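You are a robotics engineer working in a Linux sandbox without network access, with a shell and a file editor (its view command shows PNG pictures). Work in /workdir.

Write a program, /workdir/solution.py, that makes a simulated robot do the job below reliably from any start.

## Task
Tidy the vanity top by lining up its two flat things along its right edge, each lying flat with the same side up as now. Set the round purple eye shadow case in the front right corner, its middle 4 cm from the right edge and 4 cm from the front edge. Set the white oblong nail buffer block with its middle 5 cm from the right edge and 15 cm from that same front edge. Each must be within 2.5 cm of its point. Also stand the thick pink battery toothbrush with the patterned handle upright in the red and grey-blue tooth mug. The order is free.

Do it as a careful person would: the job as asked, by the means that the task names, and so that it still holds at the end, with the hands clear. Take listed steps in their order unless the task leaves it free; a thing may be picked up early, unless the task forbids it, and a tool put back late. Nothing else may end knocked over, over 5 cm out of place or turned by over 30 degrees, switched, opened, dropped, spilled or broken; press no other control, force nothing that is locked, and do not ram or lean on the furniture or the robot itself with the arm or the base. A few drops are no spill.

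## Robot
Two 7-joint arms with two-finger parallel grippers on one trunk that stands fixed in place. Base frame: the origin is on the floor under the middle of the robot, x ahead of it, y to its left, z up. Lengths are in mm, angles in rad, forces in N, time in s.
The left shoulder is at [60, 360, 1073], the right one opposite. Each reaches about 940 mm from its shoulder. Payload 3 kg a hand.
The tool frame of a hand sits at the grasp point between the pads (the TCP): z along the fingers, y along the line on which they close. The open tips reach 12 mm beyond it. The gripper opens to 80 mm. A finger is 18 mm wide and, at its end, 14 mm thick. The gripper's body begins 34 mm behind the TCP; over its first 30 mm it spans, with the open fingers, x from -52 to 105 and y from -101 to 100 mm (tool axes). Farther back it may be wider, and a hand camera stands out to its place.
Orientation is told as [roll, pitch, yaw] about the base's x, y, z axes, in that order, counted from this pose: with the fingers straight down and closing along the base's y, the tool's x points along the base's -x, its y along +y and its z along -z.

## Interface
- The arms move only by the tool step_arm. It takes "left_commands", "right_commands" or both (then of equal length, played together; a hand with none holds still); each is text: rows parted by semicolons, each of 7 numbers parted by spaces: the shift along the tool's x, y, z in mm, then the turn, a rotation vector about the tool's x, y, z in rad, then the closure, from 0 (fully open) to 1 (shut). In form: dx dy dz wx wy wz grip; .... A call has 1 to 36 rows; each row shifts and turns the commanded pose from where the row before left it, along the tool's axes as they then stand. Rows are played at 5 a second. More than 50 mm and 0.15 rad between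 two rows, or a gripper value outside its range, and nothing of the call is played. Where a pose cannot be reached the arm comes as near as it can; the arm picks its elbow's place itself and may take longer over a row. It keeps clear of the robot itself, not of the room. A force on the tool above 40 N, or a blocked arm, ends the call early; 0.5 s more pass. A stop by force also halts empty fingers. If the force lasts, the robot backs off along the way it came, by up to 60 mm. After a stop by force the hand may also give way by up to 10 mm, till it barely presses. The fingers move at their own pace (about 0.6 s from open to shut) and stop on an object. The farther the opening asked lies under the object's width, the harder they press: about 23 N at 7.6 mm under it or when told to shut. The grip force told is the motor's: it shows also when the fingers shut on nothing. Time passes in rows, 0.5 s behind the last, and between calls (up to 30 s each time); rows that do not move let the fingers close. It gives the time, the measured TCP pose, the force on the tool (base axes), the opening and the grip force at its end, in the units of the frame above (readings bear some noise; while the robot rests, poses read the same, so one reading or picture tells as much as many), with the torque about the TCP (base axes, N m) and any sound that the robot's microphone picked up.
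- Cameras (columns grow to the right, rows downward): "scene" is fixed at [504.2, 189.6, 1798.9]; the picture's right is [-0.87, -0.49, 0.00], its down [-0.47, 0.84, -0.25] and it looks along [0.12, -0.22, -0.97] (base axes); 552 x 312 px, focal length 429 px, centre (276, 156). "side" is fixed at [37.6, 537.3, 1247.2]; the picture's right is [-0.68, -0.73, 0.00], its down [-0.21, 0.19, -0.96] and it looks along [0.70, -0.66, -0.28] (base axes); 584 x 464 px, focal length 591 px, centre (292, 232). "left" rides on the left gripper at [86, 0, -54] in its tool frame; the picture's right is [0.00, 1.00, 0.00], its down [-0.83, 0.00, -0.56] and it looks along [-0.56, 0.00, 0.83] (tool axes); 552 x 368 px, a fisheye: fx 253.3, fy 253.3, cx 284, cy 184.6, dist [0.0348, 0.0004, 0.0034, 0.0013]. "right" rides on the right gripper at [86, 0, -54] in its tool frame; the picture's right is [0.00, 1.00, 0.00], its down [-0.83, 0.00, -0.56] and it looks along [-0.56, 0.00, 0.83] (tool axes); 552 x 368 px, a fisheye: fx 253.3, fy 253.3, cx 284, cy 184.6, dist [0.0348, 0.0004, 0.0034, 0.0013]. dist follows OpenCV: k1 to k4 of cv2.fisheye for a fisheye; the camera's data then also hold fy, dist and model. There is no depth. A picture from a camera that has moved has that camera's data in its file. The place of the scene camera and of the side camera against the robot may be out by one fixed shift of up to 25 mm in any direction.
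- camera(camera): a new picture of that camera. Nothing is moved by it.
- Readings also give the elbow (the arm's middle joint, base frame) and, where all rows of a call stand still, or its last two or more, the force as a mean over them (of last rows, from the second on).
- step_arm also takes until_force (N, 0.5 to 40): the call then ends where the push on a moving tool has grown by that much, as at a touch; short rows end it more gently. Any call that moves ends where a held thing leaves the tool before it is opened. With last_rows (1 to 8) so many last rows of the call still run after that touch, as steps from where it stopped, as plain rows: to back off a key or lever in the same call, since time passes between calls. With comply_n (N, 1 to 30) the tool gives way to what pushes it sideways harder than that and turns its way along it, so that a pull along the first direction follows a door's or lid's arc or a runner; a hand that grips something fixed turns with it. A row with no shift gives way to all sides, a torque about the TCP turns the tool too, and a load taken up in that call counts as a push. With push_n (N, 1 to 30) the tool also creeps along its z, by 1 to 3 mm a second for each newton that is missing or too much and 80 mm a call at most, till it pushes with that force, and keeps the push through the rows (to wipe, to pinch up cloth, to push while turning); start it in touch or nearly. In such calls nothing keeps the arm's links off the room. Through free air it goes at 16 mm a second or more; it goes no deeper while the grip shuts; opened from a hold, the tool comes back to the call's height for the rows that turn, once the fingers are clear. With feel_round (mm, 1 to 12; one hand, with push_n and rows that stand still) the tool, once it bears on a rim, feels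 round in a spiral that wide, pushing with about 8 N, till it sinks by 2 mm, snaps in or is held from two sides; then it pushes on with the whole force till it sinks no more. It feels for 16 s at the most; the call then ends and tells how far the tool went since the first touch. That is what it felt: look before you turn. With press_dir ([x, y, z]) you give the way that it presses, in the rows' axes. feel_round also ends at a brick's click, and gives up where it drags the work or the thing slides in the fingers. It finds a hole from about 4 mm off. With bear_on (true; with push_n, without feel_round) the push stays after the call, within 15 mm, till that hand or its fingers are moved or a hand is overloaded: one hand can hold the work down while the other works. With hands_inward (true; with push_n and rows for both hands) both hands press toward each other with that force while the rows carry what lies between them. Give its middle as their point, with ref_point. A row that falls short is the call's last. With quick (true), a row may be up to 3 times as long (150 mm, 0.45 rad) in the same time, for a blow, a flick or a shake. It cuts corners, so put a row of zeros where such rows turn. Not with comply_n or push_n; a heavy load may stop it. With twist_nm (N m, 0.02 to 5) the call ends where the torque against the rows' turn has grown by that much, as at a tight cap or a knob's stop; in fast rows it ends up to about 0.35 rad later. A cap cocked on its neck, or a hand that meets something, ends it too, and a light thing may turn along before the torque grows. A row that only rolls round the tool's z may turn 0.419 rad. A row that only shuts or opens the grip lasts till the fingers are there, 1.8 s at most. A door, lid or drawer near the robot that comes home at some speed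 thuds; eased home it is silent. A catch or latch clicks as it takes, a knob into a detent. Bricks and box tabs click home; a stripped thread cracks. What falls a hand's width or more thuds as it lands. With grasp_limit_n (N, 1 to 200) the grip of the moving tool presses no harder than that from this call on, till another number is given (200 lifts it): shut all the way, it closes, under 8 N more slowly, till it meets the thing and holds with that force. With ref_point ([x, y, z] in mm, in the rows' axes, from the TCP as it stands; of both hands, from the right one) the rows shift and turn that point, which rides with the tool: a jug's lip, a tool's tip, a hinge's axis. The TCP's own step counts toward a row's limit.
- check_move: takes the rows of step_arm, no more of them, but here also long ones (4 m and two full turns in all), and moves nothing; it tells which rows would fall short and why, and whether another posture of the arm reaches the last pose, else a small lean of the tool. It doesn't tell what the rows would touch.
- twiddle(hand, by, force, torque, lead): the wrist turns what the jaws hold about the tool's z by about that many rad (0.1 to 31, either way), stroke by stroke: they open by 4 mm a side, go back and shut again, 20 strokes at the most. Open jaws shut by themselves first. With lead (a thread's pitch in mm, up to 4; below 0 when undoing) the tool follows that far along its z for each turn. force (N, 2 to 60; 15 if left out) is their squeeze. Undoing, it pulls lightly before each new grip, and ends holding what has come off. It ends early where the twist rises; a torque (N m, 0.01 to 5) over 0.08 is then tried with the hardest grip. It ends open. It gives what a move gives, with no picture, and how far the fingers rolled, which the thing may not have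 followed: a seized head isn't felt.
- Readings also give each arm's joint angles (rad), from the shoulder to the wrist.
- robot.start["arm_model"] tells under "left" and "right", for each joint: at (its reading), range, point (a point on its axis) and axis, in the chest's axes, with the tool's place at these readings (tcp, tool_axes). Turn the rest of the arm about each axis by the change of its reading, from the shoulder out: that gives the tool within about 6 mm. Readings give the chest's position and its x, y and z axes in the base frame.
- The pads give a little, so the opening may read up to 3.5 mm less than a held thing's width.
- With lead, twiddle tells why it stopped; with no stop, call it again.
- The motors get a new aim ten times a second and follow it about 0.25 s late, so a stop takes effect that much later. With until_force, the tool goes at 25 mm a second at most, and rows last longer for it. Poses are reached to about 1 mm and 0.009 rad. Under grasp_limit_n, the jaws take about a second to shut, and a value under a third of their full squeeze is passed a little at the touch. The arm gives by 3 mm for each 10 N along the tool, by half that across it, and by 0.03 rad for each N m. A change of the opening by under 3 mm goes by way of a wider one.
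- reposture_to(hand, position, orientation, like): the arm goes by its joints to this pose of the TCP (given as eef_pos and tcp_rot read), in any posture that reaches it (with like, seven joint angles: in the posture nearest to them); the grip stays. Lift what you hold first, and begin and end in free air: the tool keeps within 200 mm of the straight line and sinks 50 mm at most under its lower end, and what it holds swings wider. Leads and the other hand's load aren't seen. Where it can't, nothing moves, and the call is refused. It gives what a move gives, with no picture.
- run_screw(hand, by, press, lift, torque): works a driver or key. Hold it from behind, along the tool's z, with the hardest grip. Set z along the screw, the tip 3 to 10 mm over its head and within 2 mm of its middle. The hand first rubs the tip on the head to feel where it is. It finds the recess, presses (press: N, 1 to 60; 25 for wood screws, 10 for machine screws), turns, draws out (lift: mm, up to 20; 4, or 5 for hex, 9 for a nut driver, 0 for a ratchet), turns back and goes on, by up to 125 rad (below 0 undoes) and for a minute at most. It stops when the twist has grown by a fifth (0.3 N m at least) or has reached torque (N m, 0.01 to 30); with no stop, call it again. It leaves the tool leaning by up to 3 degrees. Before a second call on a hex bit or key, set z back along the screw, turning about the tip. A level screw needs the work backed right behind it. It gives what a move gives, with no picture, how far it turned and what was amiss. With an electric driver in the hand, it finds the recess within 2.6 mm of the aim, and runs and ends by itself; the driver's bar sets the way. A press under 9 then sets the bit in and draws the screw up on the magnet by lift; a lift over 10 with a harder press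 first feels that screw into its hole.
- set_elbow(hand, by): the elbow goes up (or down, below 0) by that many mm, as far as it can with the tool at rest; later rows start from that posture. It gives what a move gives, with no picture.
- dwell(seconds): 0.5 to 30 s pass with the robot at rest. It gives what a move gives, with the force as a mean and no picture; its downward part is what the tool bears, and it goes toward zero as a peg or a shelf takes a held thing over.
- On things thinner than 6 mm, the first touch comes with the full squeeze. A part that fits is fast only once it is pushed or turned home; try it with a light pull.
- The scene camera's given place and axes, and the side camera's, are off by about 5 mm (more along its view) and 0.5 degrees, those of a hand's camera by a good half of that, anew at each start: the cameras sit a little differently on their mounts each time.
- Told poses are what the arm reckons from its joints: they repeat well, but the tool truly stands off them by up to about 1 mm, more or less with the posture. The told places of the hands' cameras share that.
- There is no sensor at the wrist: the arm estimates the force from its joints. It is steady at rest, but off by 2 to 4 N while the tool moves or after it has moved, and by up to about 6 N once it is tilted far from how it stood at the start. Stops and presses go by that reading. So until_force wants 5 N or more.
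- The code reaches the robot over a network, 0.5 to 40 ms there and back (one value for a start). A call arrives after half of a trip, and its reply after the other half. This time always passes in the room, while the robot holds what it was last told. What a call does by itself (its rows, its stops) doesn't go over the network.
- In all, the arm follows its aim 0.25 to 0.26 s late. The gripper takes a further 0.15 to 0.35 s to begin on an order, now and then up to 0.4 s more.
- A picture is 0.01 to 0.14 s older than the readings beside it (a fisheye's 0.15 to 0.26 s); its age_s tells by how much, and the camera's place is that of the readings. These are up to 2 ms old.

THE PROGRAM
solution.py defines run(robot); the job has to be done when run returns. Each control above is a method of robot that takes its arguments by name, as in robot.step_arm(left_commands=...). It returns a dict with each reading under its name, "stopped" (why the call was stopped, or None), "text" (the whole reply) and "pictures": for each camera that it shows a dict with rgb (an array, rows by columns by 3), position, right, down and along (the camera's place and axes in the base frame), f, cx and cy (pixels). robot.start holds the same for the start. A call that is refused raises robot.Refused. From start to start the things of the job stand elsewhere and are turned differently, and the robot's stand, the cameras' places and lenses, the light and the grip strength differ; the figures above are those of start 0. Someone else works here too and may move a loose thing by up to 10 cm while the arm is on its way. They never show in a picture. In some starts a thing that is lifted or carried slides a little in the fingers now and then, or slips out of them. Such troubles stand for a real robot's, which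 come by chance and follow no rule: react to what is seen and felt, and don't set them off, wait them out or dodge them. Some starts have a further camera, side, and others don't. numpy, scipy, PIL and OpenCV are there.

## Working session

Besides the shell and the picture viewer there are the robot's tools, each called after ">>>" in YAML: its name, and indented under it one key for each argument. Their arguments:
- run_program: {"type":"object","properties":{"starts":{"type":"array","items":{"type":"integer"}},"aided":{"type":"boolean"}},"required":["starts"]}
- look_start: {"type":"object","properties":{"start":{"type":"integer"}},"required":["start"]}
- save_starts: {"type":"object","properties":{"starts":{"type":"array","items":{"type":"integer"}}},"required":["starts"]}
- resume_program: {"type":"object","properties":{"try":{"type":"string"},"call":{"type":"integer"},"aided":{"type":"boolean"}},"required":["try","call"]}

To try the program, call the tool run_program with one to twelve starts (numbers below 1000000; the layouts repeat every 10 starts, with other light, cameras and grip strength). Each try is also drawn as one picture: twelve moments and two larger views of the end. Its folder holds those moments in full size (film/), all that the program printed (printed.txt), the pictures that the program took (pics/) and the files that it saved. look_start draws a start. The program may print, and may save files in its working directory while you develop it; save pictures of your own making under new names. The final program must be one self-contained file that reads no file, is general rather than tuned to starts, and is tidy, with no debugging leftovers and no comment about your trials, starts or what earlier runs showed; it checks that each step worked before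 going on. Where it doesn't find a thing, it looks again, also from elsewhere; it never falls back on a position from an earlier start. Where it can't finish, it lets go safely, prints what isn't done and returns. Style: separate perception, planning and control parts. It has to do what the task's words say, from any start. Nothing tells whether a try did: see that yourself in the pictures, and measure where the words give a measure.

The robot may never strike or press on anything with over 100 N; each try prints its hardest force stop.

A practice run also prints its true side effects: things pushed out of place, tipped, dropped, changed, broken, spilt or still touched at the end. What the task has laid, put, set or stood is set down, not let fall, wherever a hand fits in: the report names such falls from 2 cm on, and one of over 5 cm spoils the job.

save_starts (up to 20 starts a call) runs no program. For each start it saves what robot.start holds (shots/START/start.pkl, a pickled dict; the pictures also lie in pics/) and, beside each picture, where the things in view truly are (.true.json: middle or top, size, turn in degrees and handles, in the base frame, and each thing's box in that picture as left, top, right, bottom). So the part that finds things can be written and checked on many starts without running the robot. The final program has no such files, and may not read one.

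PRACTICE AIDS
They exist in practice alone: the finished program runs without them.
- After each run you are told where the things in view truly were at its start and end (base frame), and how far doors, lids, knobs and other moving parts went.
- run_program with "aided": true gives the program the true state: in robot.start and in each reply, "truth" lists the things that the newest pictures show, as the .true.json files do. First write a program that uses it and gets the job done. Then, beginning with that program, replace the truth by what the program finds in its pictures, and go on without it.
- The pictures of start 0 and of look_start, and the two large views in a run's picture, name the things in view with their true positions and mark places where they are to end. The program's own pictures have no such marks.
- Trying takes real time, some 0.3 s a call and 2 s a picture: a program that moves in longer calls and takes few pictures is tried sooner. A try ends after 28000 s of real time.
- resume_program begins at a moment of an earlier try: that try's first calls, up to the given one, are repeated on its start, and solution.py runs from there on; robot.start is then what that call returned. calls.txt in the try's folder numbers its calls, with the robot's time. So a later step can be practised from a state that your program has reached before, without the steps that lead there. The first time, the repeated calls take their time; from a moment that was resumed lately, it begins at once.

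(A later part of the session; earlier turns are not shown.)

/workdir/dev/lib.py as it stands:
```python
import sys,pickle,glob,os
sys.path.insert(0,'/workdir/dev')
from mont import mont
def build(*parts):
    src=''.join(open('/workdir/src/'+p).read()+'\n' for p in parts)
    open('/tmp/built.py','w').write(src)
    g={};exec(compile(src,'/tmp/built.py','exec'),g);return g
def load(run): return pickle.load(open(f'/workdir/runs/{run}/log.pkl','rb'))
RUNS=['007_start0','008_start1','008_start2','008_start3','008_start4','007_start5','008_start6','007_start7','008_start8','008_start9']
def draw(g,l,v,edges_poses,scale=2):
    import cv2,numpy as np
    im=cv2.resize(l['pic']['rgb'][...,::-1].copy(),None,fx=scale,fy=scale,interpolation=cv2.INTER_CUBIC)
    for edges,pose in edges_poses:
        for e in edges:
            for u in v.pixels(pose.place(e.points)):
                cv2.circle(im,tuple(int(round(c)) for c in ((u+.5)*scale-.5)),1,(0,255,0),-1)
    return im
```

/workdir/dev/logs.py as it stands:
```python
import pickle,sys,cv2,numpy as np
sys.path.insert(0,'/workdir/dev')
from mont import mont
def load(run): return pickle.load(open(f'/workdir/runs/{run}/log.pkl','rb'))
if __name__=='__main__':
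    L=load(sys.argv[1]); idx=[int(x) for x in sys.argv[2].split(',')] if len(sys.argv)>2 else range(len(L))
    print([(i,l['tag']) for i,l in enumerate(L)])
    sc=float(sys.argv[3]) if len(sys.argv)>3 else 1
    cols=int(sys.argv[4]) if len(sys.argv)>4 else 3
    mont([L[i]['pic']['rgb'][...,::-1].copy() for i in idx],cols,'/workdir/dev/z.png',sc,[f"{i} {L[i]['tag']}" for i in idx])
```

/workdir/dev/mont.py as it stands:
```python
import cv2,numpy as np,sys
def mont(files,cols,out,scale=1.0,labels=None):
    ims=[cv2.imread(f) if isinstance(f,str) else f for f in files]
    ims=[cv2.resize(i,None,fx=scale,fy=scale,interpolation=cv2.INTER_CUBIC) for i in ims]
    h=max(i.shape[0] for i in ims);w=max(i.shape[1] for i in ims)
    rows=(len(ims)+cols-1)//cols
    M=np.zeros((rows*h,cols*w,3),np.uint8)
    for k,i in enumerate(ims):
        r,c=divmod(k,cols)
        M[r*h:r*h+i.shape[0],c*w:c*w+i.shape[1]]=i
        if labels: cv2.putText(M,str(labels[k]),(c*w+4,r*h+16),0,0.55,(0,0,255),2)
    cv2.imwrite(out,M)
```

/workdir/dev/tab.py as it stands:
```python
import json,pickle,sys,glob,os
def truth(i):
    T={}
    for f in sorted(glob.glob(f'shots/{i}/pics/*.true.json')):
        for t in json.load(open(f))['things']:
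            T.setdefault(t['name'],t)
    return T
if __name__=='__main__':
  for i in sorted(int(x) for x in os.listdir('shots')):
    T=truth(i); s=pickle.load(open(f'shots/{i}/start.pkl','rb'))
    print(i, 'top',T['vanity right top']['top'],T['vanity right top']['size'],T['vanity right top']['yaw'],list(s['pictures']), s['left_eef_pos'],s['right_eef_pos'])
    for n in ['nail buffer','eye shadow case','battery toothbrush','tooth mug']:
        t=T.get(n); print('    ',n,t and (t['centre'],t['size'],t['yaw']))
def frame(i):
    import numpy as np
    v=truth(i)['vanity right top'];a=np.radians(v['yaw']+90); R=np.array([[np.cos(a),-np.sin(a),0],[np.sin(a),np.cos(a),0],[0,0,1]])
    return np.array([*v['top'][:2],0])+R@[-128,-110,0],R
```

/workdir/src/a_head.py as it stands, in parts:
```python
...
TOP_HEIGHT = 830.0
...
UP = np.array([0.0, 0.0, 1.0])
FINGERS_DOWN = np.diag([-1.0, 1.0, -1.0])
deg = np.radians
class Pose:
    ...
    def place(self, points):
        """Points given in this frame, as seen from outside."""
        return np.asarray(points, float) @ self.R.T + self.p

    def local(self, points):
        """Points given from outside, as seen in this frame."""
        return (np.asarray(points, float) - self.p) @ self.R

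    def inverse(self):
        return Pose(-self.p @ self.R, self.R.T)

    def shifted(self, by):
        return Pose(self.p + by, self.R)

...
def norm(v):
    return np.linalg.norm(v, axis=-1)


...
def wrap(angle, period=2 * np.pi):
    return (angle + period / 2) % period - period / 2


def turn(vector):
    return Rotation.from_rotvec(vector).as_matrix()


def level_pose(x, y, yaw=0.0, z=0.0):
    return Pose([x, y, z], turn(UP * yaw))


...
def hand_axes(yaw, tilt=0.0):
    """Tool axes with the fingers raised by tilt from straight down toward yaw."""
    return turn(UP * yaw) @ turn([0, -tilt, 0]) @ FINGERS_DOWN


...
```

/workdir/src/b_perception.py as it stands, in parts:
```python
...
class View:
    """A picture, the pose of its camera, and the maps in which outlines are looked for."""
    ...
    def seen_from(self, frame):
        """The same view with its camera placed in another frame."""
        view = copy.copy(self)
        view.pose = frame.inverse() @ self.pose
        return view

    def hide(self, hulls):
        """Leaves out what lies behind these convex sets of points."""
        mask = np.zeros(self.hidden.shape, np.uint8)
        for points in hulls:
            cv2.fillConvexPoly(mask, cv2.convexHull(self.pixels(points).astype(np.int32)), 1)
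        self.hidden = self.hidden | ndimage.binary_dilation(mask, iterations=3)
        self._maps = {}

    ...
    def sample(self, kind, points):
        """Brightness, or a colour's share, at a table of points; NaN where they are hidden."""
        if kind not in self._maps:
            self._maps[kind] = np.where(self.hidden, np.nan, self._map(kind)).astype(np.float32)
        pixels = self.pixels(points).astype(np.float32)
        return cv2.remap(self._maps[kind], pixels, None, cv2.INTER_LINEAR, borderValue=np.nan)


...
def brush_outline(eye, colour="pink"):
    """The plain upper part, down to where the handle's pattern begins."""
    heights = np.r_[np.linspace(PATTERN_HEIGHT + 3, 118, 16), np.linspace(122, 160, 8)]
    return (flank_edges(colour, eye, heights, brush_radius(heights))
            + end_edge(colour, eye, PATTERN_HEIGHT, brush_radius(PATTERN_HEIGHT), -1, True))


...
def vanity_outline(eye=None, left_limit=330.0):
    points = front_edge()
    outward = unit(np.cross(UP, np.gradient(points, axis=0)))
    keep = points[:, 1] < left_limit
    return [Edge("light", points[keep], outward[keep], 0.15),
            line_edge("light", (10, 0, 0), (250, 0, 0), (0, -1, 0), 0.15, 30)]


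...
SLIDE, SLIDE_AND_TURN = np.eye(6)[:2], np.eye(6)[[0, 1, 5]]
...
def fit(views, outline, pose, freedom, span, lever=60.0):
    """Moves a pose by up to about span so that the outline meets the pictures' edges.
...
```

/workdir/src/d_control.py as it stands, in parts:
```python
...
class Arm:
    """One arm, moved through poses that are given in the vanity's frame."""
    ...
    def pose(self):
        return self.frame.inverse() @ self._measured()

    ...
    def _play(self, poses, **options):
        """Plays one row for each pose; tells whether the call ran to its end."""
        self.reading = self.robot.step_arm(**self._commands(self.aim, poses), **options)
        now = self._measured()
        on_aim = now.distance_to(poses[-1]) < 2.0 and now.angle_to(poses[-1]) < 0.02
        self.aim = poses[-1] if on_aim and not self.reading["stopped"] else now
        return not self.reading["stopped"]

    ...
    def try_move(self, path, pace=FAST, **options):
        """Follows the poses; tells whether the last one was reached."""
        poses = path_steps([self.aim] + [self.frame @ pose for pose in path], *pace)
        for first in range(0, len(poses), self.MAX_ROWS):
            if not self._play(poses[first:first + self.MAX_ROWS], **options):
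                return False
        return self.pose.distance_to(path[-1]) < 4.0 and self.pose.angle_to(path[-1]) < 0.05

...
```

View /workdir/dev/z.png

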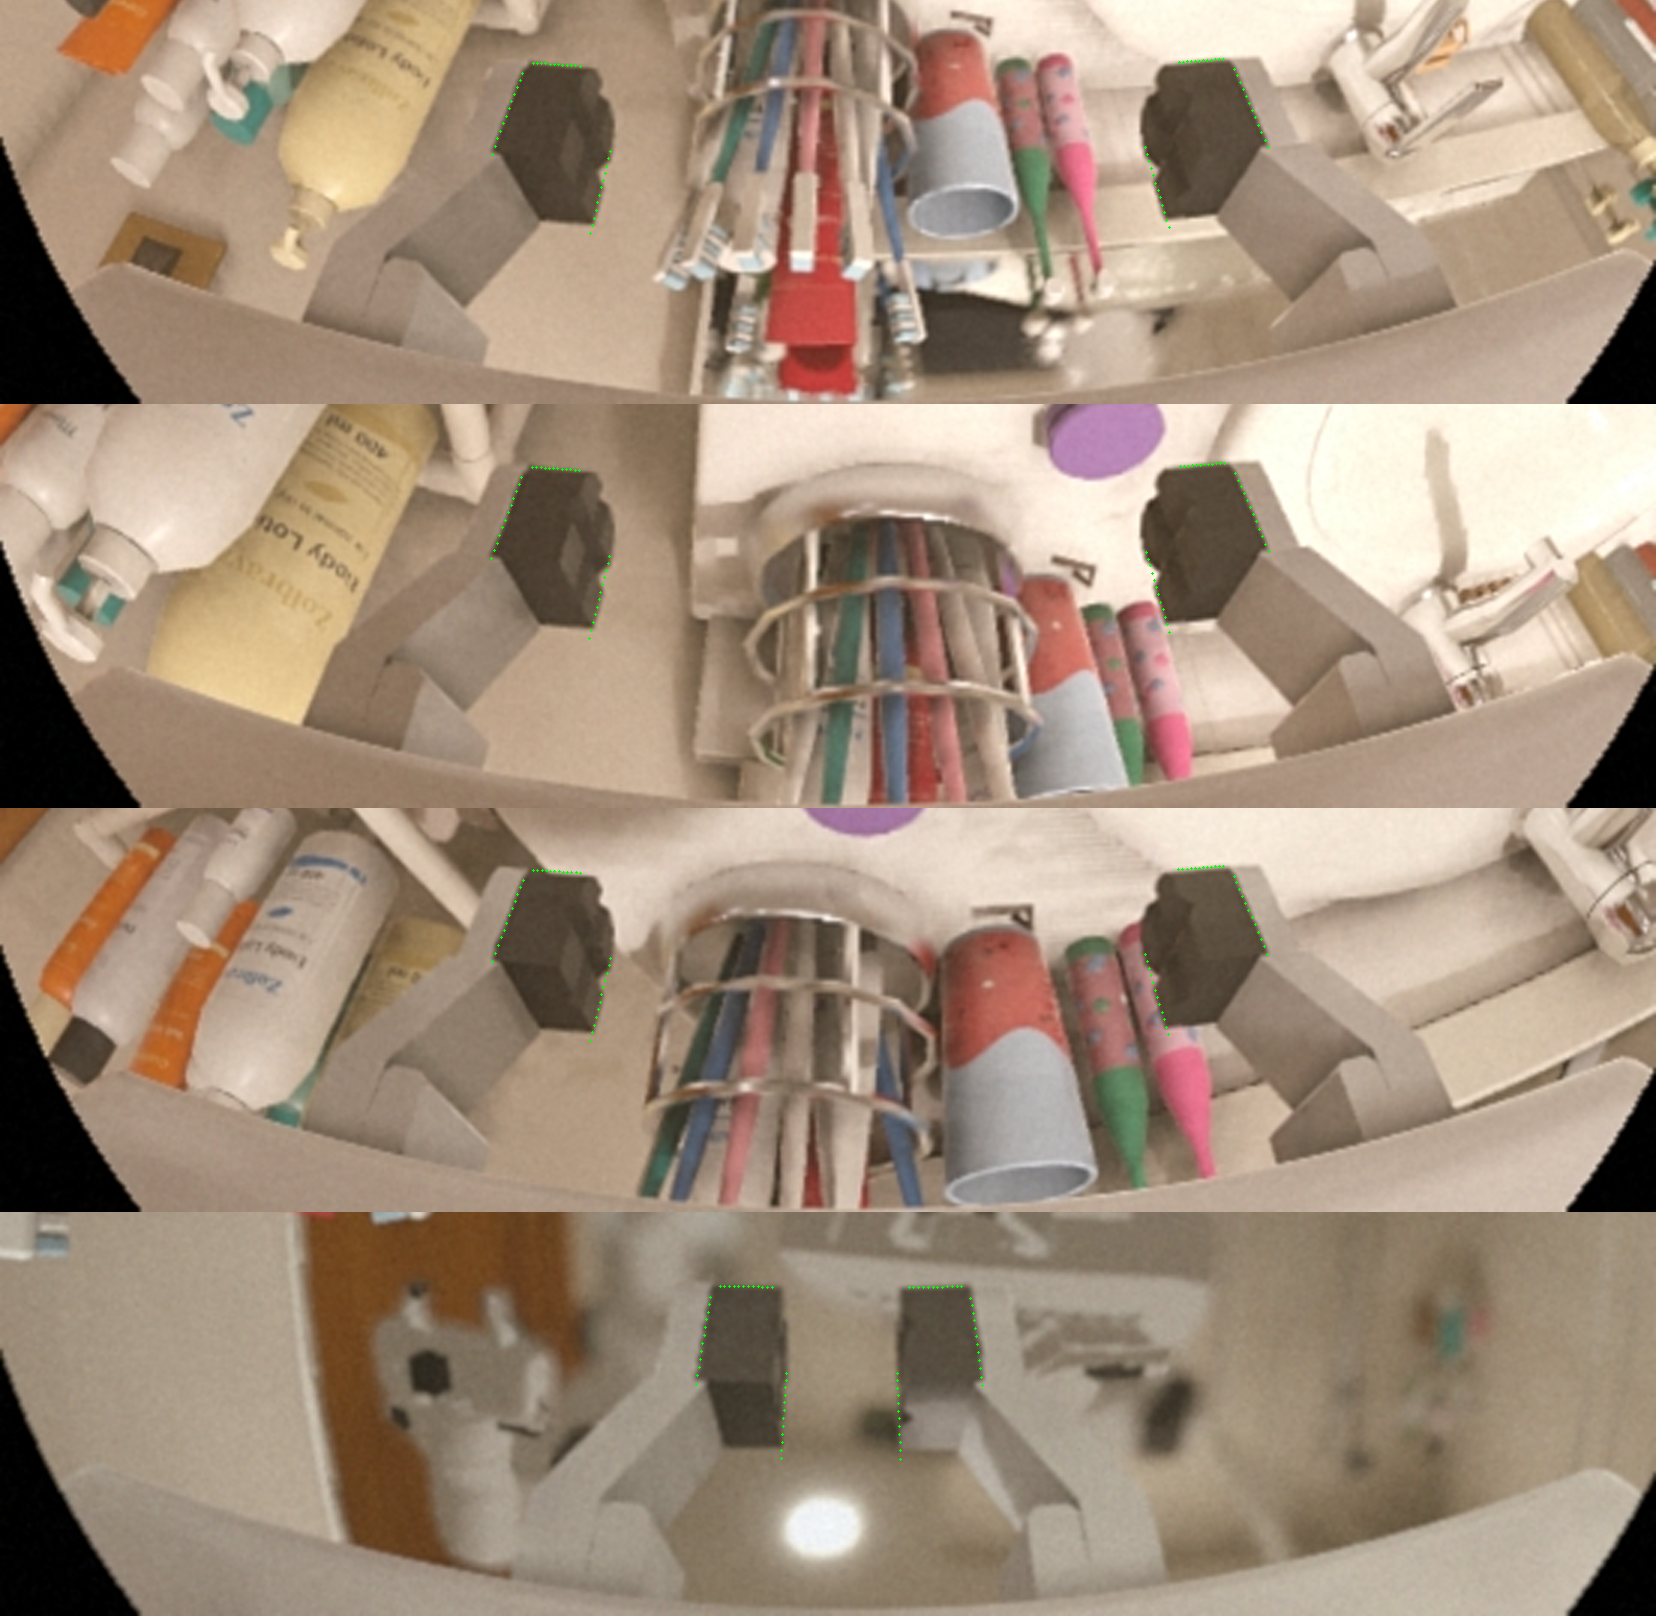

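```bash
cd /workdir; cat >> dev/lib.py <<'E'
import numpy as np
def calibrated(g,run):
    """log entries with .view (vanity frame, calibrated, fingers hidden), .T true poses"""
    Pose=g['Pose'];L=load(run)
    cam=Pose([86,0,-54],np.array([[0,1,0],[-.8266,0,-.5628],[-.5628,0,.8266]]).T)
    for l in L:
        l['raw']=g['View'](l['pic']);l['hand']=l['raw'].pose@cam.inverse()
    off={}
    for side in ('left','right'):
        c=[l for l in L if l['side']==side and l['tag'].startswith(('survey','back','hover','after'))]
        if not c: continue
        gap=max(l['gap'] for l in c);c=[l for l in c if l['gap']>gap-.5][:3]
        vs=[l['raw'].seen_from(l['hand']) for l in c]
        off[side]=max((g['fit'](vs,lambda e:g['pad_outline'](gap),Pose(cam.R[:,2]*d),np.eye(6)[:3],5) for d in(-6,0,6)),key=lambda m:m.score).pose.p
    for l in L:
        v=l['raw'];v.pose=v.pose.shifted(-l['hand'].R@off[l['side']])
        v.hide([l['hand'].place(h) for h in g['hand_hulls'](l['gap'])])
        F=Pose(*l['frame']);l['view']=v.seen_from(F);l['F']=F;l['T']={}
        for t in l['truth']:
            n={'nail buffer':'buffer','eye shadow case':'case','tooth mug':'mug','battery toothbrush':'brush'}.get(t['name'])
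            if not n: continue
            c=F.local(t['centre'])
            if n=='brush' and np.linalg.norm(c-[336,237,89])<4: n='green brush'
            l['T'][n]=(c,np.radians(t['yaw'])-F.yaw,t.get('tilt'))
    return L
E
cat >> src/b_perception.py <<'E'


def hand_hulls(gap):
    """Convex pieces of the hand that its own camera sees, in the tool's frame."""
    def box(low, high):
        return np.array(list(itertools.product(*zip(low, high))), float)

    fingers = [(box(part[:3], part[3:6]) + (0, gap / 2, 0)) * (1, side, 1)
               for part in FINGER_BOXES for side in (-1, 1)]
    return fingers + [box((-21, y, -50), (21, y + 20, -34)) for y in range(-100, 100, 20)]
E
cat > /tmp/t.py <<'E'
import sys; sys.path.insert(0,'/workdir/dev')
from lib import *
g=build('a_head.py','b_perception.py','c_plan.py');globals().update(g)
np.set_printoptions(precision=1,suppress=True,linewidth=200)
O={'case':case_outline,'buffer':buffer_outline,'mug':mug_outline,'brush':brush_outline,'green brush':lambda e:brush_outline(e,'green')}
res={}
for run in RUNS:
    L=calibrated(g,run)
    for l in L:
        v=l['view']
        for n,(c,yaw,tilt) in l['T'].items():
            if n in('brush','green brush') and (abs(c[2]-89)>1 or l['tag'] in('lift',)): continue
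            if l['tag'].startswith('carry'): continue
            P=level_pose(c[0],c[1],yaw if n=='buffer' else 0)
            m=fit([v],O[n],P,SLIDE_AND_TURN if n=='buffer' else SLIDE,6)
            if m.seen>.5: res.setdefault((n,l['tag']),[]).append([*(m.pose.p-P.p)[:2],np.degrees(wrap(m.pose.yaw-P.yaw)),m.score*10,m.seen*10])
        if l['tag']=='survey':
            m=fit([v],vanity_outline,Pose([0,0,0]),SLIDE_AND_TURN,8,200)
            res.setdefault(('vanity','survey'),[]).append([*m.pose.p[:2],np.degrees(m.pose.yaw),m.score*10,m.seen*10])
for k in sorted(res):
    a=np.array(res[k]);print(f'{k[0]:12}{k[1]:14}{len(a):3} mean',a.mean(0),'sd',a.std(0)[:3],'max',np.abs(a[:,:3]).max(0),'minscore',a[:,3].min().round(1))
E
time python /tmp/t.py
```

```text
brush       after buffer    5 mean [4.7 4.3 0.  6.1 6.6] sd [0.7 1.5 0. ] max [5.6 5.6 0. ] minscore 4.7
brush       back           20 mean [ 4.3  0.5  0.   8.2 10. ] sd [1.8 3.2 0. ] max [5.6 5.6 0. ] minscore 6.0
brush       far            10 mean [ 4.7 -1.   0.   7.4 10. ] sd [1.1 1.1 0. ] max [5.6 2.8 0. ] minscore 4.3
brush       hover buffer    5 mean [-0.9  4.6  0.   3.3  6.2] sd [2.8 0.9 0. ] max [5.6 5.6 0. ] minscore 1.1
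brush       hover case      2 mean [2.9 1.3 0.  5.8 6. ] sd [2.5 0.4 0. ] max [5.4 1.7 0. ] minscore 4.2
brush       near           10 mean [ 5.  -1.   0.   6.4 10. ] sd [1.2 0.4 0. ] max [5.6 1.7 0. ] minscore 4.9
brush       neck           10 mean [ 5.5 -1.   0.   5.5 10. ] sd [0.2 0.8 0. ] max [5.6 2.2 0. ] minscore 4.5
brush       survey          9 mean [2.3 1.3 0.  8.3 9. ] sd [3.3 2.9 0. ] max [5.6 5.6 0. ] minscore 6.5
buffer      after brush     5 mean [-1.7  3.   1.   8.9  5.8] sd [3.7 2.2 0.7] max [5.6 4.8 1.8] minscore 6.5
buffer      after buffer   11 mean [-2.4  0.6  2.1  7.1 10. ] sd [1.8 1.6 1.2] max [4.9 3.1 3.6] minscore 6.5
buffer      after case      9 mean [-1.5  1.5  0.3  7.5  9.2] sd [2.7 1.3 1.3] max [5.6 3.7 2.9] minscore 6.1
buffer      at buffer      11 mean [-1.6 -1.7 -1.2  3.2  9.2] sd [2.4 3.3 2.3] max [5.2 5.4 5.4] minscore 1.4
buffer      at case         4 mean [-0.3 -1.5  0.9  6.   6.9] sd [3.3 4.4 2.5] max [4.5 5.6 5. ] minscore 1.6
buffer      back           20 mean [ 1.1  0.8 -0.5  8.2  9.3] sd [2.1 2.8 0.7] max [5.6 4.7 2.1] minscore 6.9
buffer      end             9 mean [-3.6  1.6 -0.4  9.3  8. ] sd [1.8 1.7 0.6] max [5.6 3.6 1.8] minscore 9.2
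buffer      fail            1 mean [-1.5  2.6  1.1  9.1  5.4] sd [0. 0. 0.] max [1.5 2.6 1.1] minscore 9.1
buffer      hover buffer   12 mean [-1.   0.2  0.7  4.9 10. ] sd [1.5 2.3 1.9] max [3.6 4.3 4.3] minscore 3.4
buffer      hover case     11 mean [ 0.5 -0.4 -1.6  6.1  8.1] sd [2.8 2.8 2. ] max [4.5 4.8 4.7] minscore 1.4
buffer      low buffer     12 mean [-2.4 -1.6 -0.4  4.2  9.7] sd [1.4 2.4 1.8] max [5.6 5.7 3.9] minscore 1.8
buffer      low case        6 mean [-0.2  1.1 -3.3  6.   8. ] sd [3.1 2.2 2.2] max [4.7 5.  5.4] minscore 1.7
buffer      survey         48 mean [-2.4  0.5 -0.3  7.6  9.8] sd [1.9 2.5 1.5] max [5.6 5.6 5. ] minscore -1.0
case        after buffer   11 mean [-0.6 -0.3  0.   7.6 10. ] sd [1.6 2.1 0. ] max [3.9 5.6 0. ] minscore 5.7
case        after case     10 mean [-0.5 -0.1  0.   7.2 10. ] sd [1.5 1.1 0. ] max [3.4 2.1 0. ] minscore 5.9
case        at buffer       7 mean [-0.2 -0.5  0.   2.4  9.4] sd [0.5 2.6 0. ] max [0.9 4.5 0. ] minscore 0.8
case        at case        12 mean [ 1.1 -0.5  0.   2.1  9.9] sd [1.2 1.9 0. ] max [3.  5.6 0. ] minscore 0.6
case        back           10 mean [-1.2 -1.2  0.   8.7  7.9] sd [1.2 3.2 0. ] max [3.  5.6 0. ] minscore 7.5
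case        hover buffer   11 mean [0.7 0.6 0.  6.8 9.2] sd [2.2 2.  0. ] max [4.3 5.1 0. ] minscore 4.5
case        hover case     12 mean [ 0.7 -0.7  0.   6.  10. ] sd [2.1 1.2 0. ] max [5.6 3.4 0. ] minscore 4.9
case        low buffer      8 mean [ 0.5 -0.4  0.   4.7  9.1] sd [1.6 3.  0. ] max [2.4 5.6 0. ] minscore 2.2
case        low case       12 mean [ 0.8 -0.2  0.   3.3 10. ] sd [1.5 1.3 0. ] max [4.5 2.1 0. ] minscore 1.0
case        survey         48 mean [-0.5 -0.1  0.   7.2  9.9] sd [1.8 2.2 0. ] max [5.6 5.6 0. ] minscore 4.6
green brush after brush     9 mean [ 5.1 -2.5  0.   6.7 10. ] sd [0.6 1.  0. ] max [5.6 3.8 0. ] minscore 5.6
green brush back           10 mean [ 4.6 -3.3  0.   7.8 10. ] sd [1.7 1.5 0. ] max [5.6 4.9 0. ] minscore 6.3
green brush down           10 mean [ 1.   0.1  0.   4.4 10. ] sd [2.7 1.  0. ] max [4.5 1.9 0. ] minscore 3.8
green brush fail            1 mean [ 4.1 -1.3  0.   6.  10. ] sd [0. 0. 0.] max [4.1 1.3 0. ] minscore 6.0
green brush far            10 mean [ 5.4 -2.2  0.   7.  10. ] sd [0.5 1.4 0. ] max [5.6 4.5 0. ] minscore 3.8
green brush hover case      1 mean [3.8 0.2 0.  2.6 5.2] sd [0. 0. 0.] max [3.8 0.2 0. ] minscore 2.6
green brush near           10 mean [ 4.8 -2.4  0.   5.3 10. ] sd [1.  0.9 0. ] max [5.6 3.9 0. ] minscore 4.4
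green brush neck           10 mean [ 5.1 -2.8  0.   4.6  9.4] sd [0.6 1.2 0. ] max [5.6 4.9 0. ] minscore 3.8
mug         after brush     9 mean [ 3.  -2.8  0.   6.4  7.1] sd [0.9 0.5 0. ] max [4.3 3.8 0. ] minscore 5.6
mug         after buffer    1 mean [ 4.9  1.3  0.   4.5 10. ] sd [0. 0. 0.] max [4.9 1.3 0. ] minscore 4.5
mug         after case      1 mean [5.6 5.4 0.  4.3 6.2] sd [0. 0. 0.] max [5.6 5.4 0. ] minscore 4.3
mug         back           20 mean [ 4.6 -1.   0.   6.6 10. ] sd [1.6 3.5 0. ] max [5.6 5.6 0. ] minscore 2.7
mug         down           10 mean [ 2.  -2.   0.   4.3  5.8] sd [1.6 1.2 0. ] max [3.9 4.1 0. ] minscore 3.6
mug         end             9 mean [ 0.7  1.   0.   5.3 10. ] sd [4.  1.9 0. ] max [5.4 3.2 0. ] minscore 4.9
mug         fail            1 mean [ 4.9 -3.   0.   7.1  7.1] sd [0. 0. 0.] max [4.9 3.  0. ] minscore 7.1
mug         far            10 mean [ 4.7 -2.9  0.   6.8  8.2] sd [1.  1.6 0. ] max [5.6 5.4 0. ] minscore 4.1
mug         hover buffer    5 mean [0.6 1.1 0.  2.6 6.3] sd [3.1 2.6 0. ] max [5.6 5.6 0. ] minscore 1.0
mug         hover case      3 mean [ 4.8 -0.6  0.   6.   5.3] sd [1.  4.5 0. ] max [5.6 5.4 0. ] minscore 3.4
mug         lift           10 mean [-0.1 -3.9  0.   2.7  7.3] sd [2.8 1.7 0. ] max [5.2 5.6 0. ] minscore 1.3
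mug         low buffer      1 mean [5.6 1.1 0.  1.7 5.1] sd [0. 0. 0.] max [5.6 1.1 0. ] minscore 1.7
mug         near           10 mean [ 4.3 -5.1  0.   4.1  7.8] sd [1.1 0.8 0. ] max [5.6 5.6 0. ] minscore 2.6
mug         neck           10 mean [-3.  -2.4  0.   3.2  7.1] sd [1.8 2.1 0. ] max [5.6 5.1 0. ] minscore 2.5
mug         survey         43 mean [3.7 0.7 0.  6.2 7.8] sd [2.7 2.8 0. ] max [5.6 5.6 0. ] minscore 3.4
vanity      survey         48 mean [ 2.4 -2.2  0.6  8.1  9.2] sd [2.7 3.1 0.7] max [6.4 7.8 1.8] minscore 6.1
real	0m58.915s
user	0m57.474s
sys	0m0.813s
```

```bash
cd /workdir; cat > /tmp/t.py <<'E'
import sys; sys.path.insert(0,'/workdir/dev')
from lib import *
g=build('a_head.py','b_perception.py','c_plan.py');globals().update(g)
O={'case':case_outline,'buffer':buffer_outline,'mug':mug_outline,'brush':brush_outline,'green brush':lambda e:brush_outline(e,'green')}
L=calibrated(g,sys.argv[1]);ims=[]
for i in map(int,sys.argv[2].split(',')):
    l=L[i];v=l['view'];ep=[(vanity_outline(),Pose([0,0,0]))]
    for n,(c,yaw,tilt) in l['T'].items():
        P=level_pose(c[0],c[1],yaw if n=='buffer' else 0);ep.append((O[n](P.local(v.pose.p)),P))
    ims.append(draw(g,l,v,ep,2)[:620,150:950])
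mont(ims,2,'/workdir/dev/z.png',1)
E
python /tmp/t.py 008_start3 1,3,8,14,15,16
```

```text
(no output)
```

View /workdir/dev/z.png

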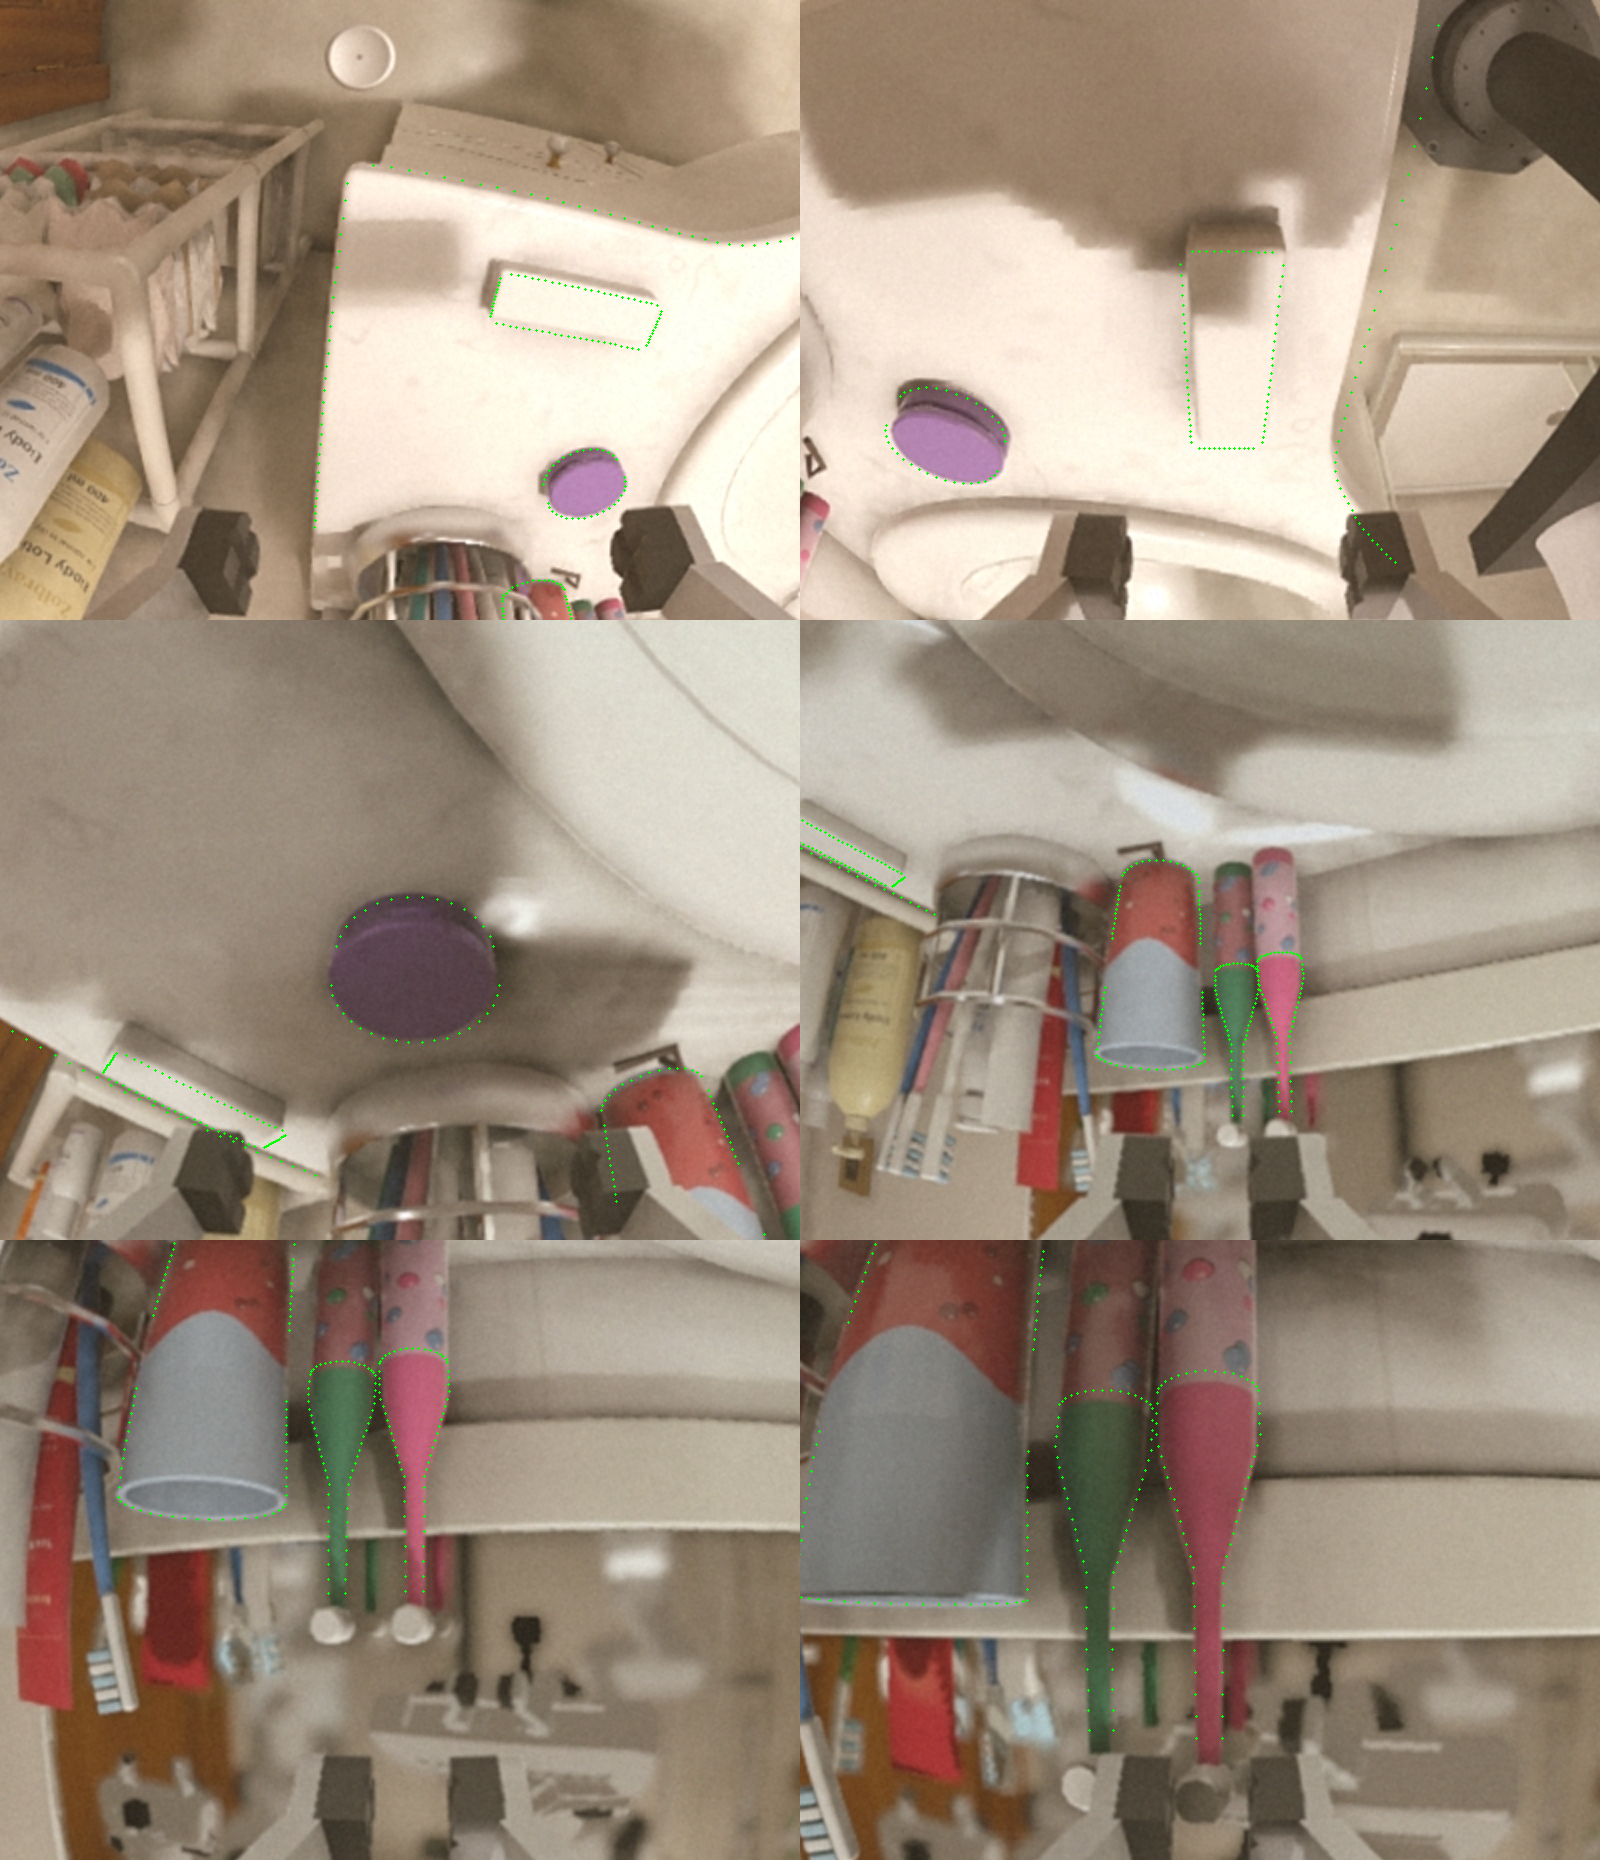

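>>> save_starts:
  starts: [20,21,22,23,24,25,26,27,28,29,30,31,32,33,34,35,36,37,38,39]

```text
shots/20: start.pkl, pics/000_scene.true.json, pics/000_right.true.json, pics/000_left.true.json, pics/000_side.true.json
shots/21: start.pkl, pics/000_scene.true.json, pics/000_right.true.json, pics/000_left.true.json, pics/000_side.true.json
shots/22: start.pkl, pics/000_scene.true.json, pics/000_right.true.json, pics/000_left.true.json, pics/000_side.true.json
shots/23: start.pkl, pics/000_scene.true.json, pics/000_right.true.json, pics/000_left.true.json, pics/000_side.true.json
shots/24: start.pkl, pics/000_scene.true.json, pics/000_right.true.json, pics/000_left.true.json, pics/000_side.true.json
shots/25: start.pkl, pics/000_scene.true.json, pics/000_right.true.json, pics/000_left.true.json, pics/000_side.true.json
shots/26: start.pkl, pics/000_scene.true.json, pics/000_right.true.json, pics/000_left.true.json, pics/000_side.true.json
shots/27: start.pkl, pics/000_scene.true.json, pics/000_right.true.json, pics/000_left.true.json, pics/000_side.true.json
shots/28: start.pkl, pics/000_scene.true.json, pics/000_right.true.json, pics/000_left.true.json, pics/000_side.true.json
shots/29: start.pkl, pics/000_scene.true.json, pics/000_right.true.json, pics/000_left.true.json, pics/000_side.true.json
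shots/30: start.pkl, pics/000_scene.true.json, pics/000_right.true.json, pics/000_left.true.json, pics/000_side.true.json
shots/31: start.pkl, pics/000_scene.true.json, pics/000_right.true.json, pics/000_left.true.json, pics/000_side.true.json
shots/32: start.pkl, pics/000_scene.true.json, pics/000_right.true.json, pics/000_left.true.json, pics/000_side.true.json
shots/33: start.pkl, pics/000_scene.true.json, pics/000_right.true.json, pics/000_left.true.json, pics/000_side.true.json
shots/34: start.pkl, pics/000_scene.true.json, pics/000_right.true.json, pics/000_left.true.json, pics/000_side.true.json
shots/35: start.pkl, pics/000_scene.true.json, pics/000_right.true.json, pics/000_left.true.json, pics/000_side.true.json
shots/36: start.pkl, pics/000_scene.true.json, pics/000_right.true.json, pics/000_left.true.json, pics/000_side.true.json
shots/37: start.pkl, pics/000_scene.true.json, pics/000_right.true.json, pics/000_left.true.json, pics/000_side.true.json
shots/38: start.pkl, pics/000_scene.true.json, pics/000_right.true.json, pics/000_left.true.json, pics/000_side.true.json
shots/39: start.pkl, pics/000_scene.true.json, pics/000_right.true.json, pics/000_left.true.json, pics/000_side.true.json
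```

```bash
cd /workdir; cat >> src/b_perception.py <<'E'


# ---- searching the top

def level_grid(x_range, y_range, z, cell):
    x, y = np.meshgrid(np.arange(*x_range, cell), np.arange(*y_range, cell), indexing="ij")
    return np.stack([x, y, np.full_like(x, z)], -1)


def brightening(views, grid, full):
    """In which direction the views get sharply brighter at each point of a level grid."""
    field = np.zeros(grid.shape[:2] + (2,), np.float32)
    for view in views:
        light = view.sample("light", grid)
        slope = np.stack(np.gradient(cv2.GaussianBlur(light, (3, 3), 0.7)), -1)
        field += np.nan_to_num(slope / (norm(slope)[..., None] + full))
    return field / len(views)


def level_candidates(field, grid, edges, yaws, count, apart):
    """The poses at which a level outline, bright inside, meets the field best."""
    cell = grid[1, 0, 0] - grid[0, 0, 0]
    points = np.vstack([edge.points for edge in edges])
    inward = -np.vstack([edge.outward for edge in edges])
    scores = []
    for yaw in yaws:
        axes = turn(UP * yaw)
        cells = np.rint(points @ axes.T / cell).astype(int)[:, :2]
        low = np.minimum(cells.min(0), 0)
        kernel = np.zeros((*(np.maximum(cells.max(0), 0) - low + 1), 2), np.float32)
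        np.add.at(kernel, tuple((cells - low).T), (inward @ axes.T)[:, :2] / len(points))
        scores.append(sum(cv2.filter2D(field[..., k], -1, kernel[..., k], anchor=(-int(low[1]), -int(low[0])),
                                       borderType=cv2.BORDER_CONSTANT) for k in (0, 1)))
    turned = np.argmax(scores, axis=0)
    return [(score, level_pose(*grid[at][:2], yaws[turned[at]]))
            for score, at in peaks(np.max(scores, axis=0), count, int(apart / cell))]


def peaks(scores, count, apart):
    """The highest local maxima of a table, and their places in it."""
    tops = np.argwhere(scores == ndimage.maximum_filter(scores, 2 * apart + 1))
    return sorted(((scores[tuple(at)], tuple(at)) for at in tops), reverse=True)[:count]
E
cat > /tmp/t.py <<'E'
import sys,time; sys.path.insert(0,'/workdir/dev')
from lib import *
from tab import frame
g=build('a_head.py','b_perception.py','c_plan.py');globals().update(g)
np.set_printoptions(precision=1,suppress=True,linewidth=200)
def handpose(s,k): return Pose(s[k+'_eef_pos'],Rotation.from_euler('xyz',s[k+'_tcp_rot']).as_matrix()@FINGERS_DOWN)
grid=level_grid((0,1200),(-800,1100),TOP_HEIGHT,8.0)
for i in range(40):
    s=pickle.load(open(f'shots/{i}/start.pkl','rb'));V={k:View(p) for k,p in s['pictures'].items()}
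    for k in('left','right'):
        h=handpose(s,k);V[k].hide([h.place(x) for x in hand_hulls(80)])
    p,R=frame(i);T=Pose(p,R);out=f'{i} {len(V)} '
    for ks in (['scene'],['left','right'],['scene','left','right']):
        t=time.time()
        f=brightening([V[k] for k in ks],grid,0.04)
        c=level_candidates(f,grid,vanity_outline(None,1010),deg(np.arange(-90,90.,2.5)),2,60)
        d=T.inverse()@c[0][1]
        out+=f'| {d.p[0]:5.0f} {d.p[1]:5.0f} {np.degrees(d.yaw):4.0f} {c[0][0]:.2f}/{c[1][0]:.2f} '
    print(out,round(time.time()-t,1))
E
time python /tmp/t.py
```

```text
0 4 |     6   -10    0 0.39/0.34 |    -2    -2    0 0.45/0.29 |    -2    -2    0 0.42/0.25  0.6
1 4 |    -8     8    0 0.64/0.43 |     0     0    0 0.37/0.30 |     0     0    0 0.43/0.28  0.6
2 4 |   480   -82   65 0.34/0.34 |     0    -2    0 0.42/0.30 |     0   -10    0 0.37/0.26  0.5
3 4 |     0     0    0 0.50/0.41 |     8     0    0 0.33/0.24 |     0     0    0 0.38/0.25  0.5
4 4 |   -90  -542   12 0.42/0.42 |    -2     2    0 0.44/0.28 |    -2    -6    0 0.38/0.26  0.5
5 4 |    -4    16    0 0.67/0.41 |     4     0    0 0.39/0.32 |     4     0    0 0.45/0.26  0.6
6 4 |    74  -130  -88 0.38/0.36 |     2    -2    0 0.43/0.32 |     2    -2    0 0.38/0.30  0.6
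7 4 |    11   -14    0 0.37/0.37 |    84  -812    5 0.30/0.29 |     5    -9    0 0.31/0.24  0.6
8 4 |    -4    16    0 0.49/0.46 |    -4     0    0 0.56/0.35 |    -4     0    0 0.51/0.30  0.6
9 4 |     8     0    2 0.59/0.37 |     0     0    0 0.49/0.31 |     0     0    0 0.50/0.29  0.6
10 4 |    14    -2    2 0.48/0.46 |    -2    -2    0 0.56/0.31 |    -2     6    0 0.50/0.31  0.8
11 4 |   712   112   88 0.38/0.37 |     0     0    0 0.44/0.29 |     0     0    0 0.41/0.29  0.6
12 4 |     0    -2    0 0.38/0.36 |     8    -2    0 0.42/0.34 |     0    -2    0 0.40/0.29  1.1
13 4 |  -272    96  -90 0.37/0.37 |     0     0    0 0.39/0.29 |     0    -8    0 0.38/0.24  1.0
14 4 |    62  -118   28 0.47/0.45 |    -2    -6    0 0.55/0.32 |    -2     2    0 0.49/0.28  0.5
15 4 |    -4     8    0 0.61/0.53 |    68   -88  -88 0.32/0.31 |     4     0    0 0.40/0.32  0.5
16 4 |   714    62   82 0.38/0.38 |    10    -2    0 0.37/0.26 |    10    -2    0 0.36/0.27  0.5
17 4 |    -1    10   -2 0.34/0.33 |    -1    -2    0 0.32/0.26 |    -1    -2    0 0.31/0.23  0.5
18 4 |    -4     0    0 0.49/0.43 |     4     0    0 0.47/0.30 |     4     0    0 0.47/0.30  0.5
19 4 |  -240  -208  -75 0.42/0.39 |     0     0    0 0.51/0.28 |     0     0    0 0.45/0.30  0.6
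20 4 |    14   -18    0 0.63/0.43 |    -2    -2    0 0.47/0.29 |     6   -10    0 0.41/0.27  0.5
21 4 |     0     0    0 0.64/0.43 |     0     0    0 0.38/0.25 |     0     0    0 0.47/0.25  0.6
22 4 |  -368  -482  -28 0.43/0.38 |     0    -2    0 0.48/0.30 |     0    -2    0 0.42/0.27  0.6
23 4 |    -8    -8    0 0.64/0.44 |     0     0    0 0.44/0.30 |     0     0    0 0.49/0.27  0.6
24 4 |    -2     2    0 0.37/0.34 |    -2    -6    0 0.52/0.31 |    -2    -6    0 0.47/0.27  0.6
25 4 |    20     0    2 0.58/0.41 |   428   240  -10 0.30/0.30 |    20    -8    2 0.26/0.25  0.6
26 4 |     2   -10    0 0.45/0.44 |     2    -2    0 0.34/0.29 |     2    -2    0 0.38/0.26  0.6
27 4 |    73  -314  -10 0.49/0.41 |    -1    -3    0 0.33/0.28 |    -1  -320  -15 0.26/0.25  0.6
28 4 |    68  -408   -7 0.44/0.37 |    -4    -8    0 0.59/0.33 |    -4    -8    0 0.48/0.27  0.5
29 4 |    72  -128  -88 0.40/0.37 |     0     0    0 0.41/0.30 |     0    -8    0 0.38/0.25  0.5
30 4 |   646   526   75 0.46/0.39 |    -2    -2    0 0.44/0.30 |     6    -2    0 0.38/0.26  0.5
31 4 |    16     0    2 0.48/0.44 |     0     0    0 0.40/0.29 |     0     0    0 0.40/0.23  0.5
32 4 |     0    -2    0 0.65/0.45 |    -8    -2    0 0.43/0.28 |     0    -2    0 0.48/0.28  0.5
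33 4 |     0    16    0 0.71/0.51 |     8    -8    0 0.35/0.30 |     8     0    0 0.43/0.22  0.5
34 4 |   510     2   -2 0.39/0.38 |    -2     2    0 0.57/0.33 |    -2     2    0 0.49/0.27  0.6
35 4 |     4     8    0 0.63/0.50 |    84   -80  -90 0.35/0.35 |     4     0    0 0.42/0.25  0.5
36 4 |     2    -2    0 0.62/0.48 |     2    -2    0 0.44/0.31 |     2    -2    0 0.50/0.27  0.6
37 4 |     5     4    0 0.41/0.35 |    -1    -2    0 0.30/0.27 |     5     4    0 0.33/0.23  0.5
38 4 |    20    -8    2 0.44/0.36 |    -4     0    0 0.56/0.28 |    -4     0    0 0.49/0.25  0.5
39 4 |     0     0    0 0.50/0.41 |     0    -8    0 0.43/0.29 |     0    -8    0 0.45/0.24  0.6
real	1m13.287s
user	1m7.994s
sys	0m0.935s
```

```bash
cd /workdir; cat > dev/logwrap.py <<'E'


# ---------------- development only: logs every call
import pickle
_run = run
class _Logged:
    def __init__(s, robot):
        s.r = robot; s.start = robot.start; s.Refused = robot.Refused; s.log = [("start", {}, s.keep(robot.start), "")]
    def keep(s, d):
        d = dict(d)
        if d.get("pictures"): d["pictures"] = {k: dict(p, rgb=np.array(p["rgb"])) for k, p in d["pictures"].items()}
        return d
    def __getattr__(s, name):
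        def call(**k):
            import traceback
            where = ">".join(f"{f.name}" for f in traceback.extract_stack()[:-1] if f.filename.endswith("solution.py") or f.filename=="<string>")
            r = getattr(s.r, name)(**k); s.log.append((name, k, s.keep(r), where)); return r
        return call
def run(robot):
    r = _Logged(robot)
    try: _run(r)
    finally: pickle.dump(r.log, open("calls.pkl", "wb"))
E
cat > dev/settle.py <<'E'
def run(robot):
    np.set_printoptions(legacy="1.25",precision=2,suppress=True)
    A={k:Arm(robot,k) for k in('left','right')}
    print(robot.start['arm_model']['left']['range'])
    for k,y in(('left',230),('right',-230)):
        a=A[k];g=Pose((300,y,1200),hand_axes(0));a.try_move([g]);print(k,a.pose.p-g.p,a.reading['t'])
        for i in range(3):
            r=robot.camera(camera=k);print('  cam',r['t'],np.array(r[k+'_eef_pos'])-g.p)
            a._play([g]);print('  row',a.reading['t'],a.pose.p-g.p)
    print(list(r))
    robot.camera(camera='scene')
E
cat src/a_head.py src/c_plan.py src/d_control.py dev/settle.py dev/logwrap.py > solution.py; python - <<'E'
import sys; sys.path.insert(0,'/workdir/dev')
from logs import *
from scipy.spatial.transform import Rotation as Ro
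L=load('008_start8')
for i,l in enumerate(L[14:]):
    p,R=l['pose'];fp,fR=l['frame'];print(i,l['tag'],l['side'],((p-fp)@fR).round(1),np.degrees(Ro.from_matrix(fR.T@R@np.diag([-1,1,-1])).as_euler('xyz')).round(1),l['gap'])
E
```

```text
0 back left [170.1 318.9 199.3] [ -0.3 -35.1 -30.1] 15.9
1 far left [254.2 282.7 209.7] [ -0.1 -54.  -12.1] 15.9
2 near left [307.3 271.3 170.6] [ -0.1 -54.  -12.1] 15.9
3 neck left [333.2 266.  151. ] [  0.  -54.  -12.1] 15.9
4 lift left [323.  272.2 164.3] [  0.  -54.  -12.1] 5.7
5 up left [312.2 278.2 301.1] [ -0.1 -54.  -12.1] 5.7
6 before mug left [271.  187.8 300.2] [  0.  -54.3 -24.5] 5.7
7 over mug left [315.5 187.4 300.1] [ -0.1 -54.4 -24.5] 5.7
8 in mug left [316.1 187.2 251.7] [ -0.1 -54.3 -24.5] 5.7
9 down left [300.  204.1 159.5] [ -1.6 -65.6 -39.6] 5.7
10 fail left [232.9 262.3 196.9] [ -1.7 -65.6 -39.5] 27.6
11 survey right [  0.  131.4 290.4] [-0.2  0.2  0. ] 80.1
12 survey right [ 39.1  40.6 170. ] [0.1 0.2 9.9] 80.1
13 survey right [ 59.  210.  170.3] [ -0.4   0.2 -20.2] 80.1
```

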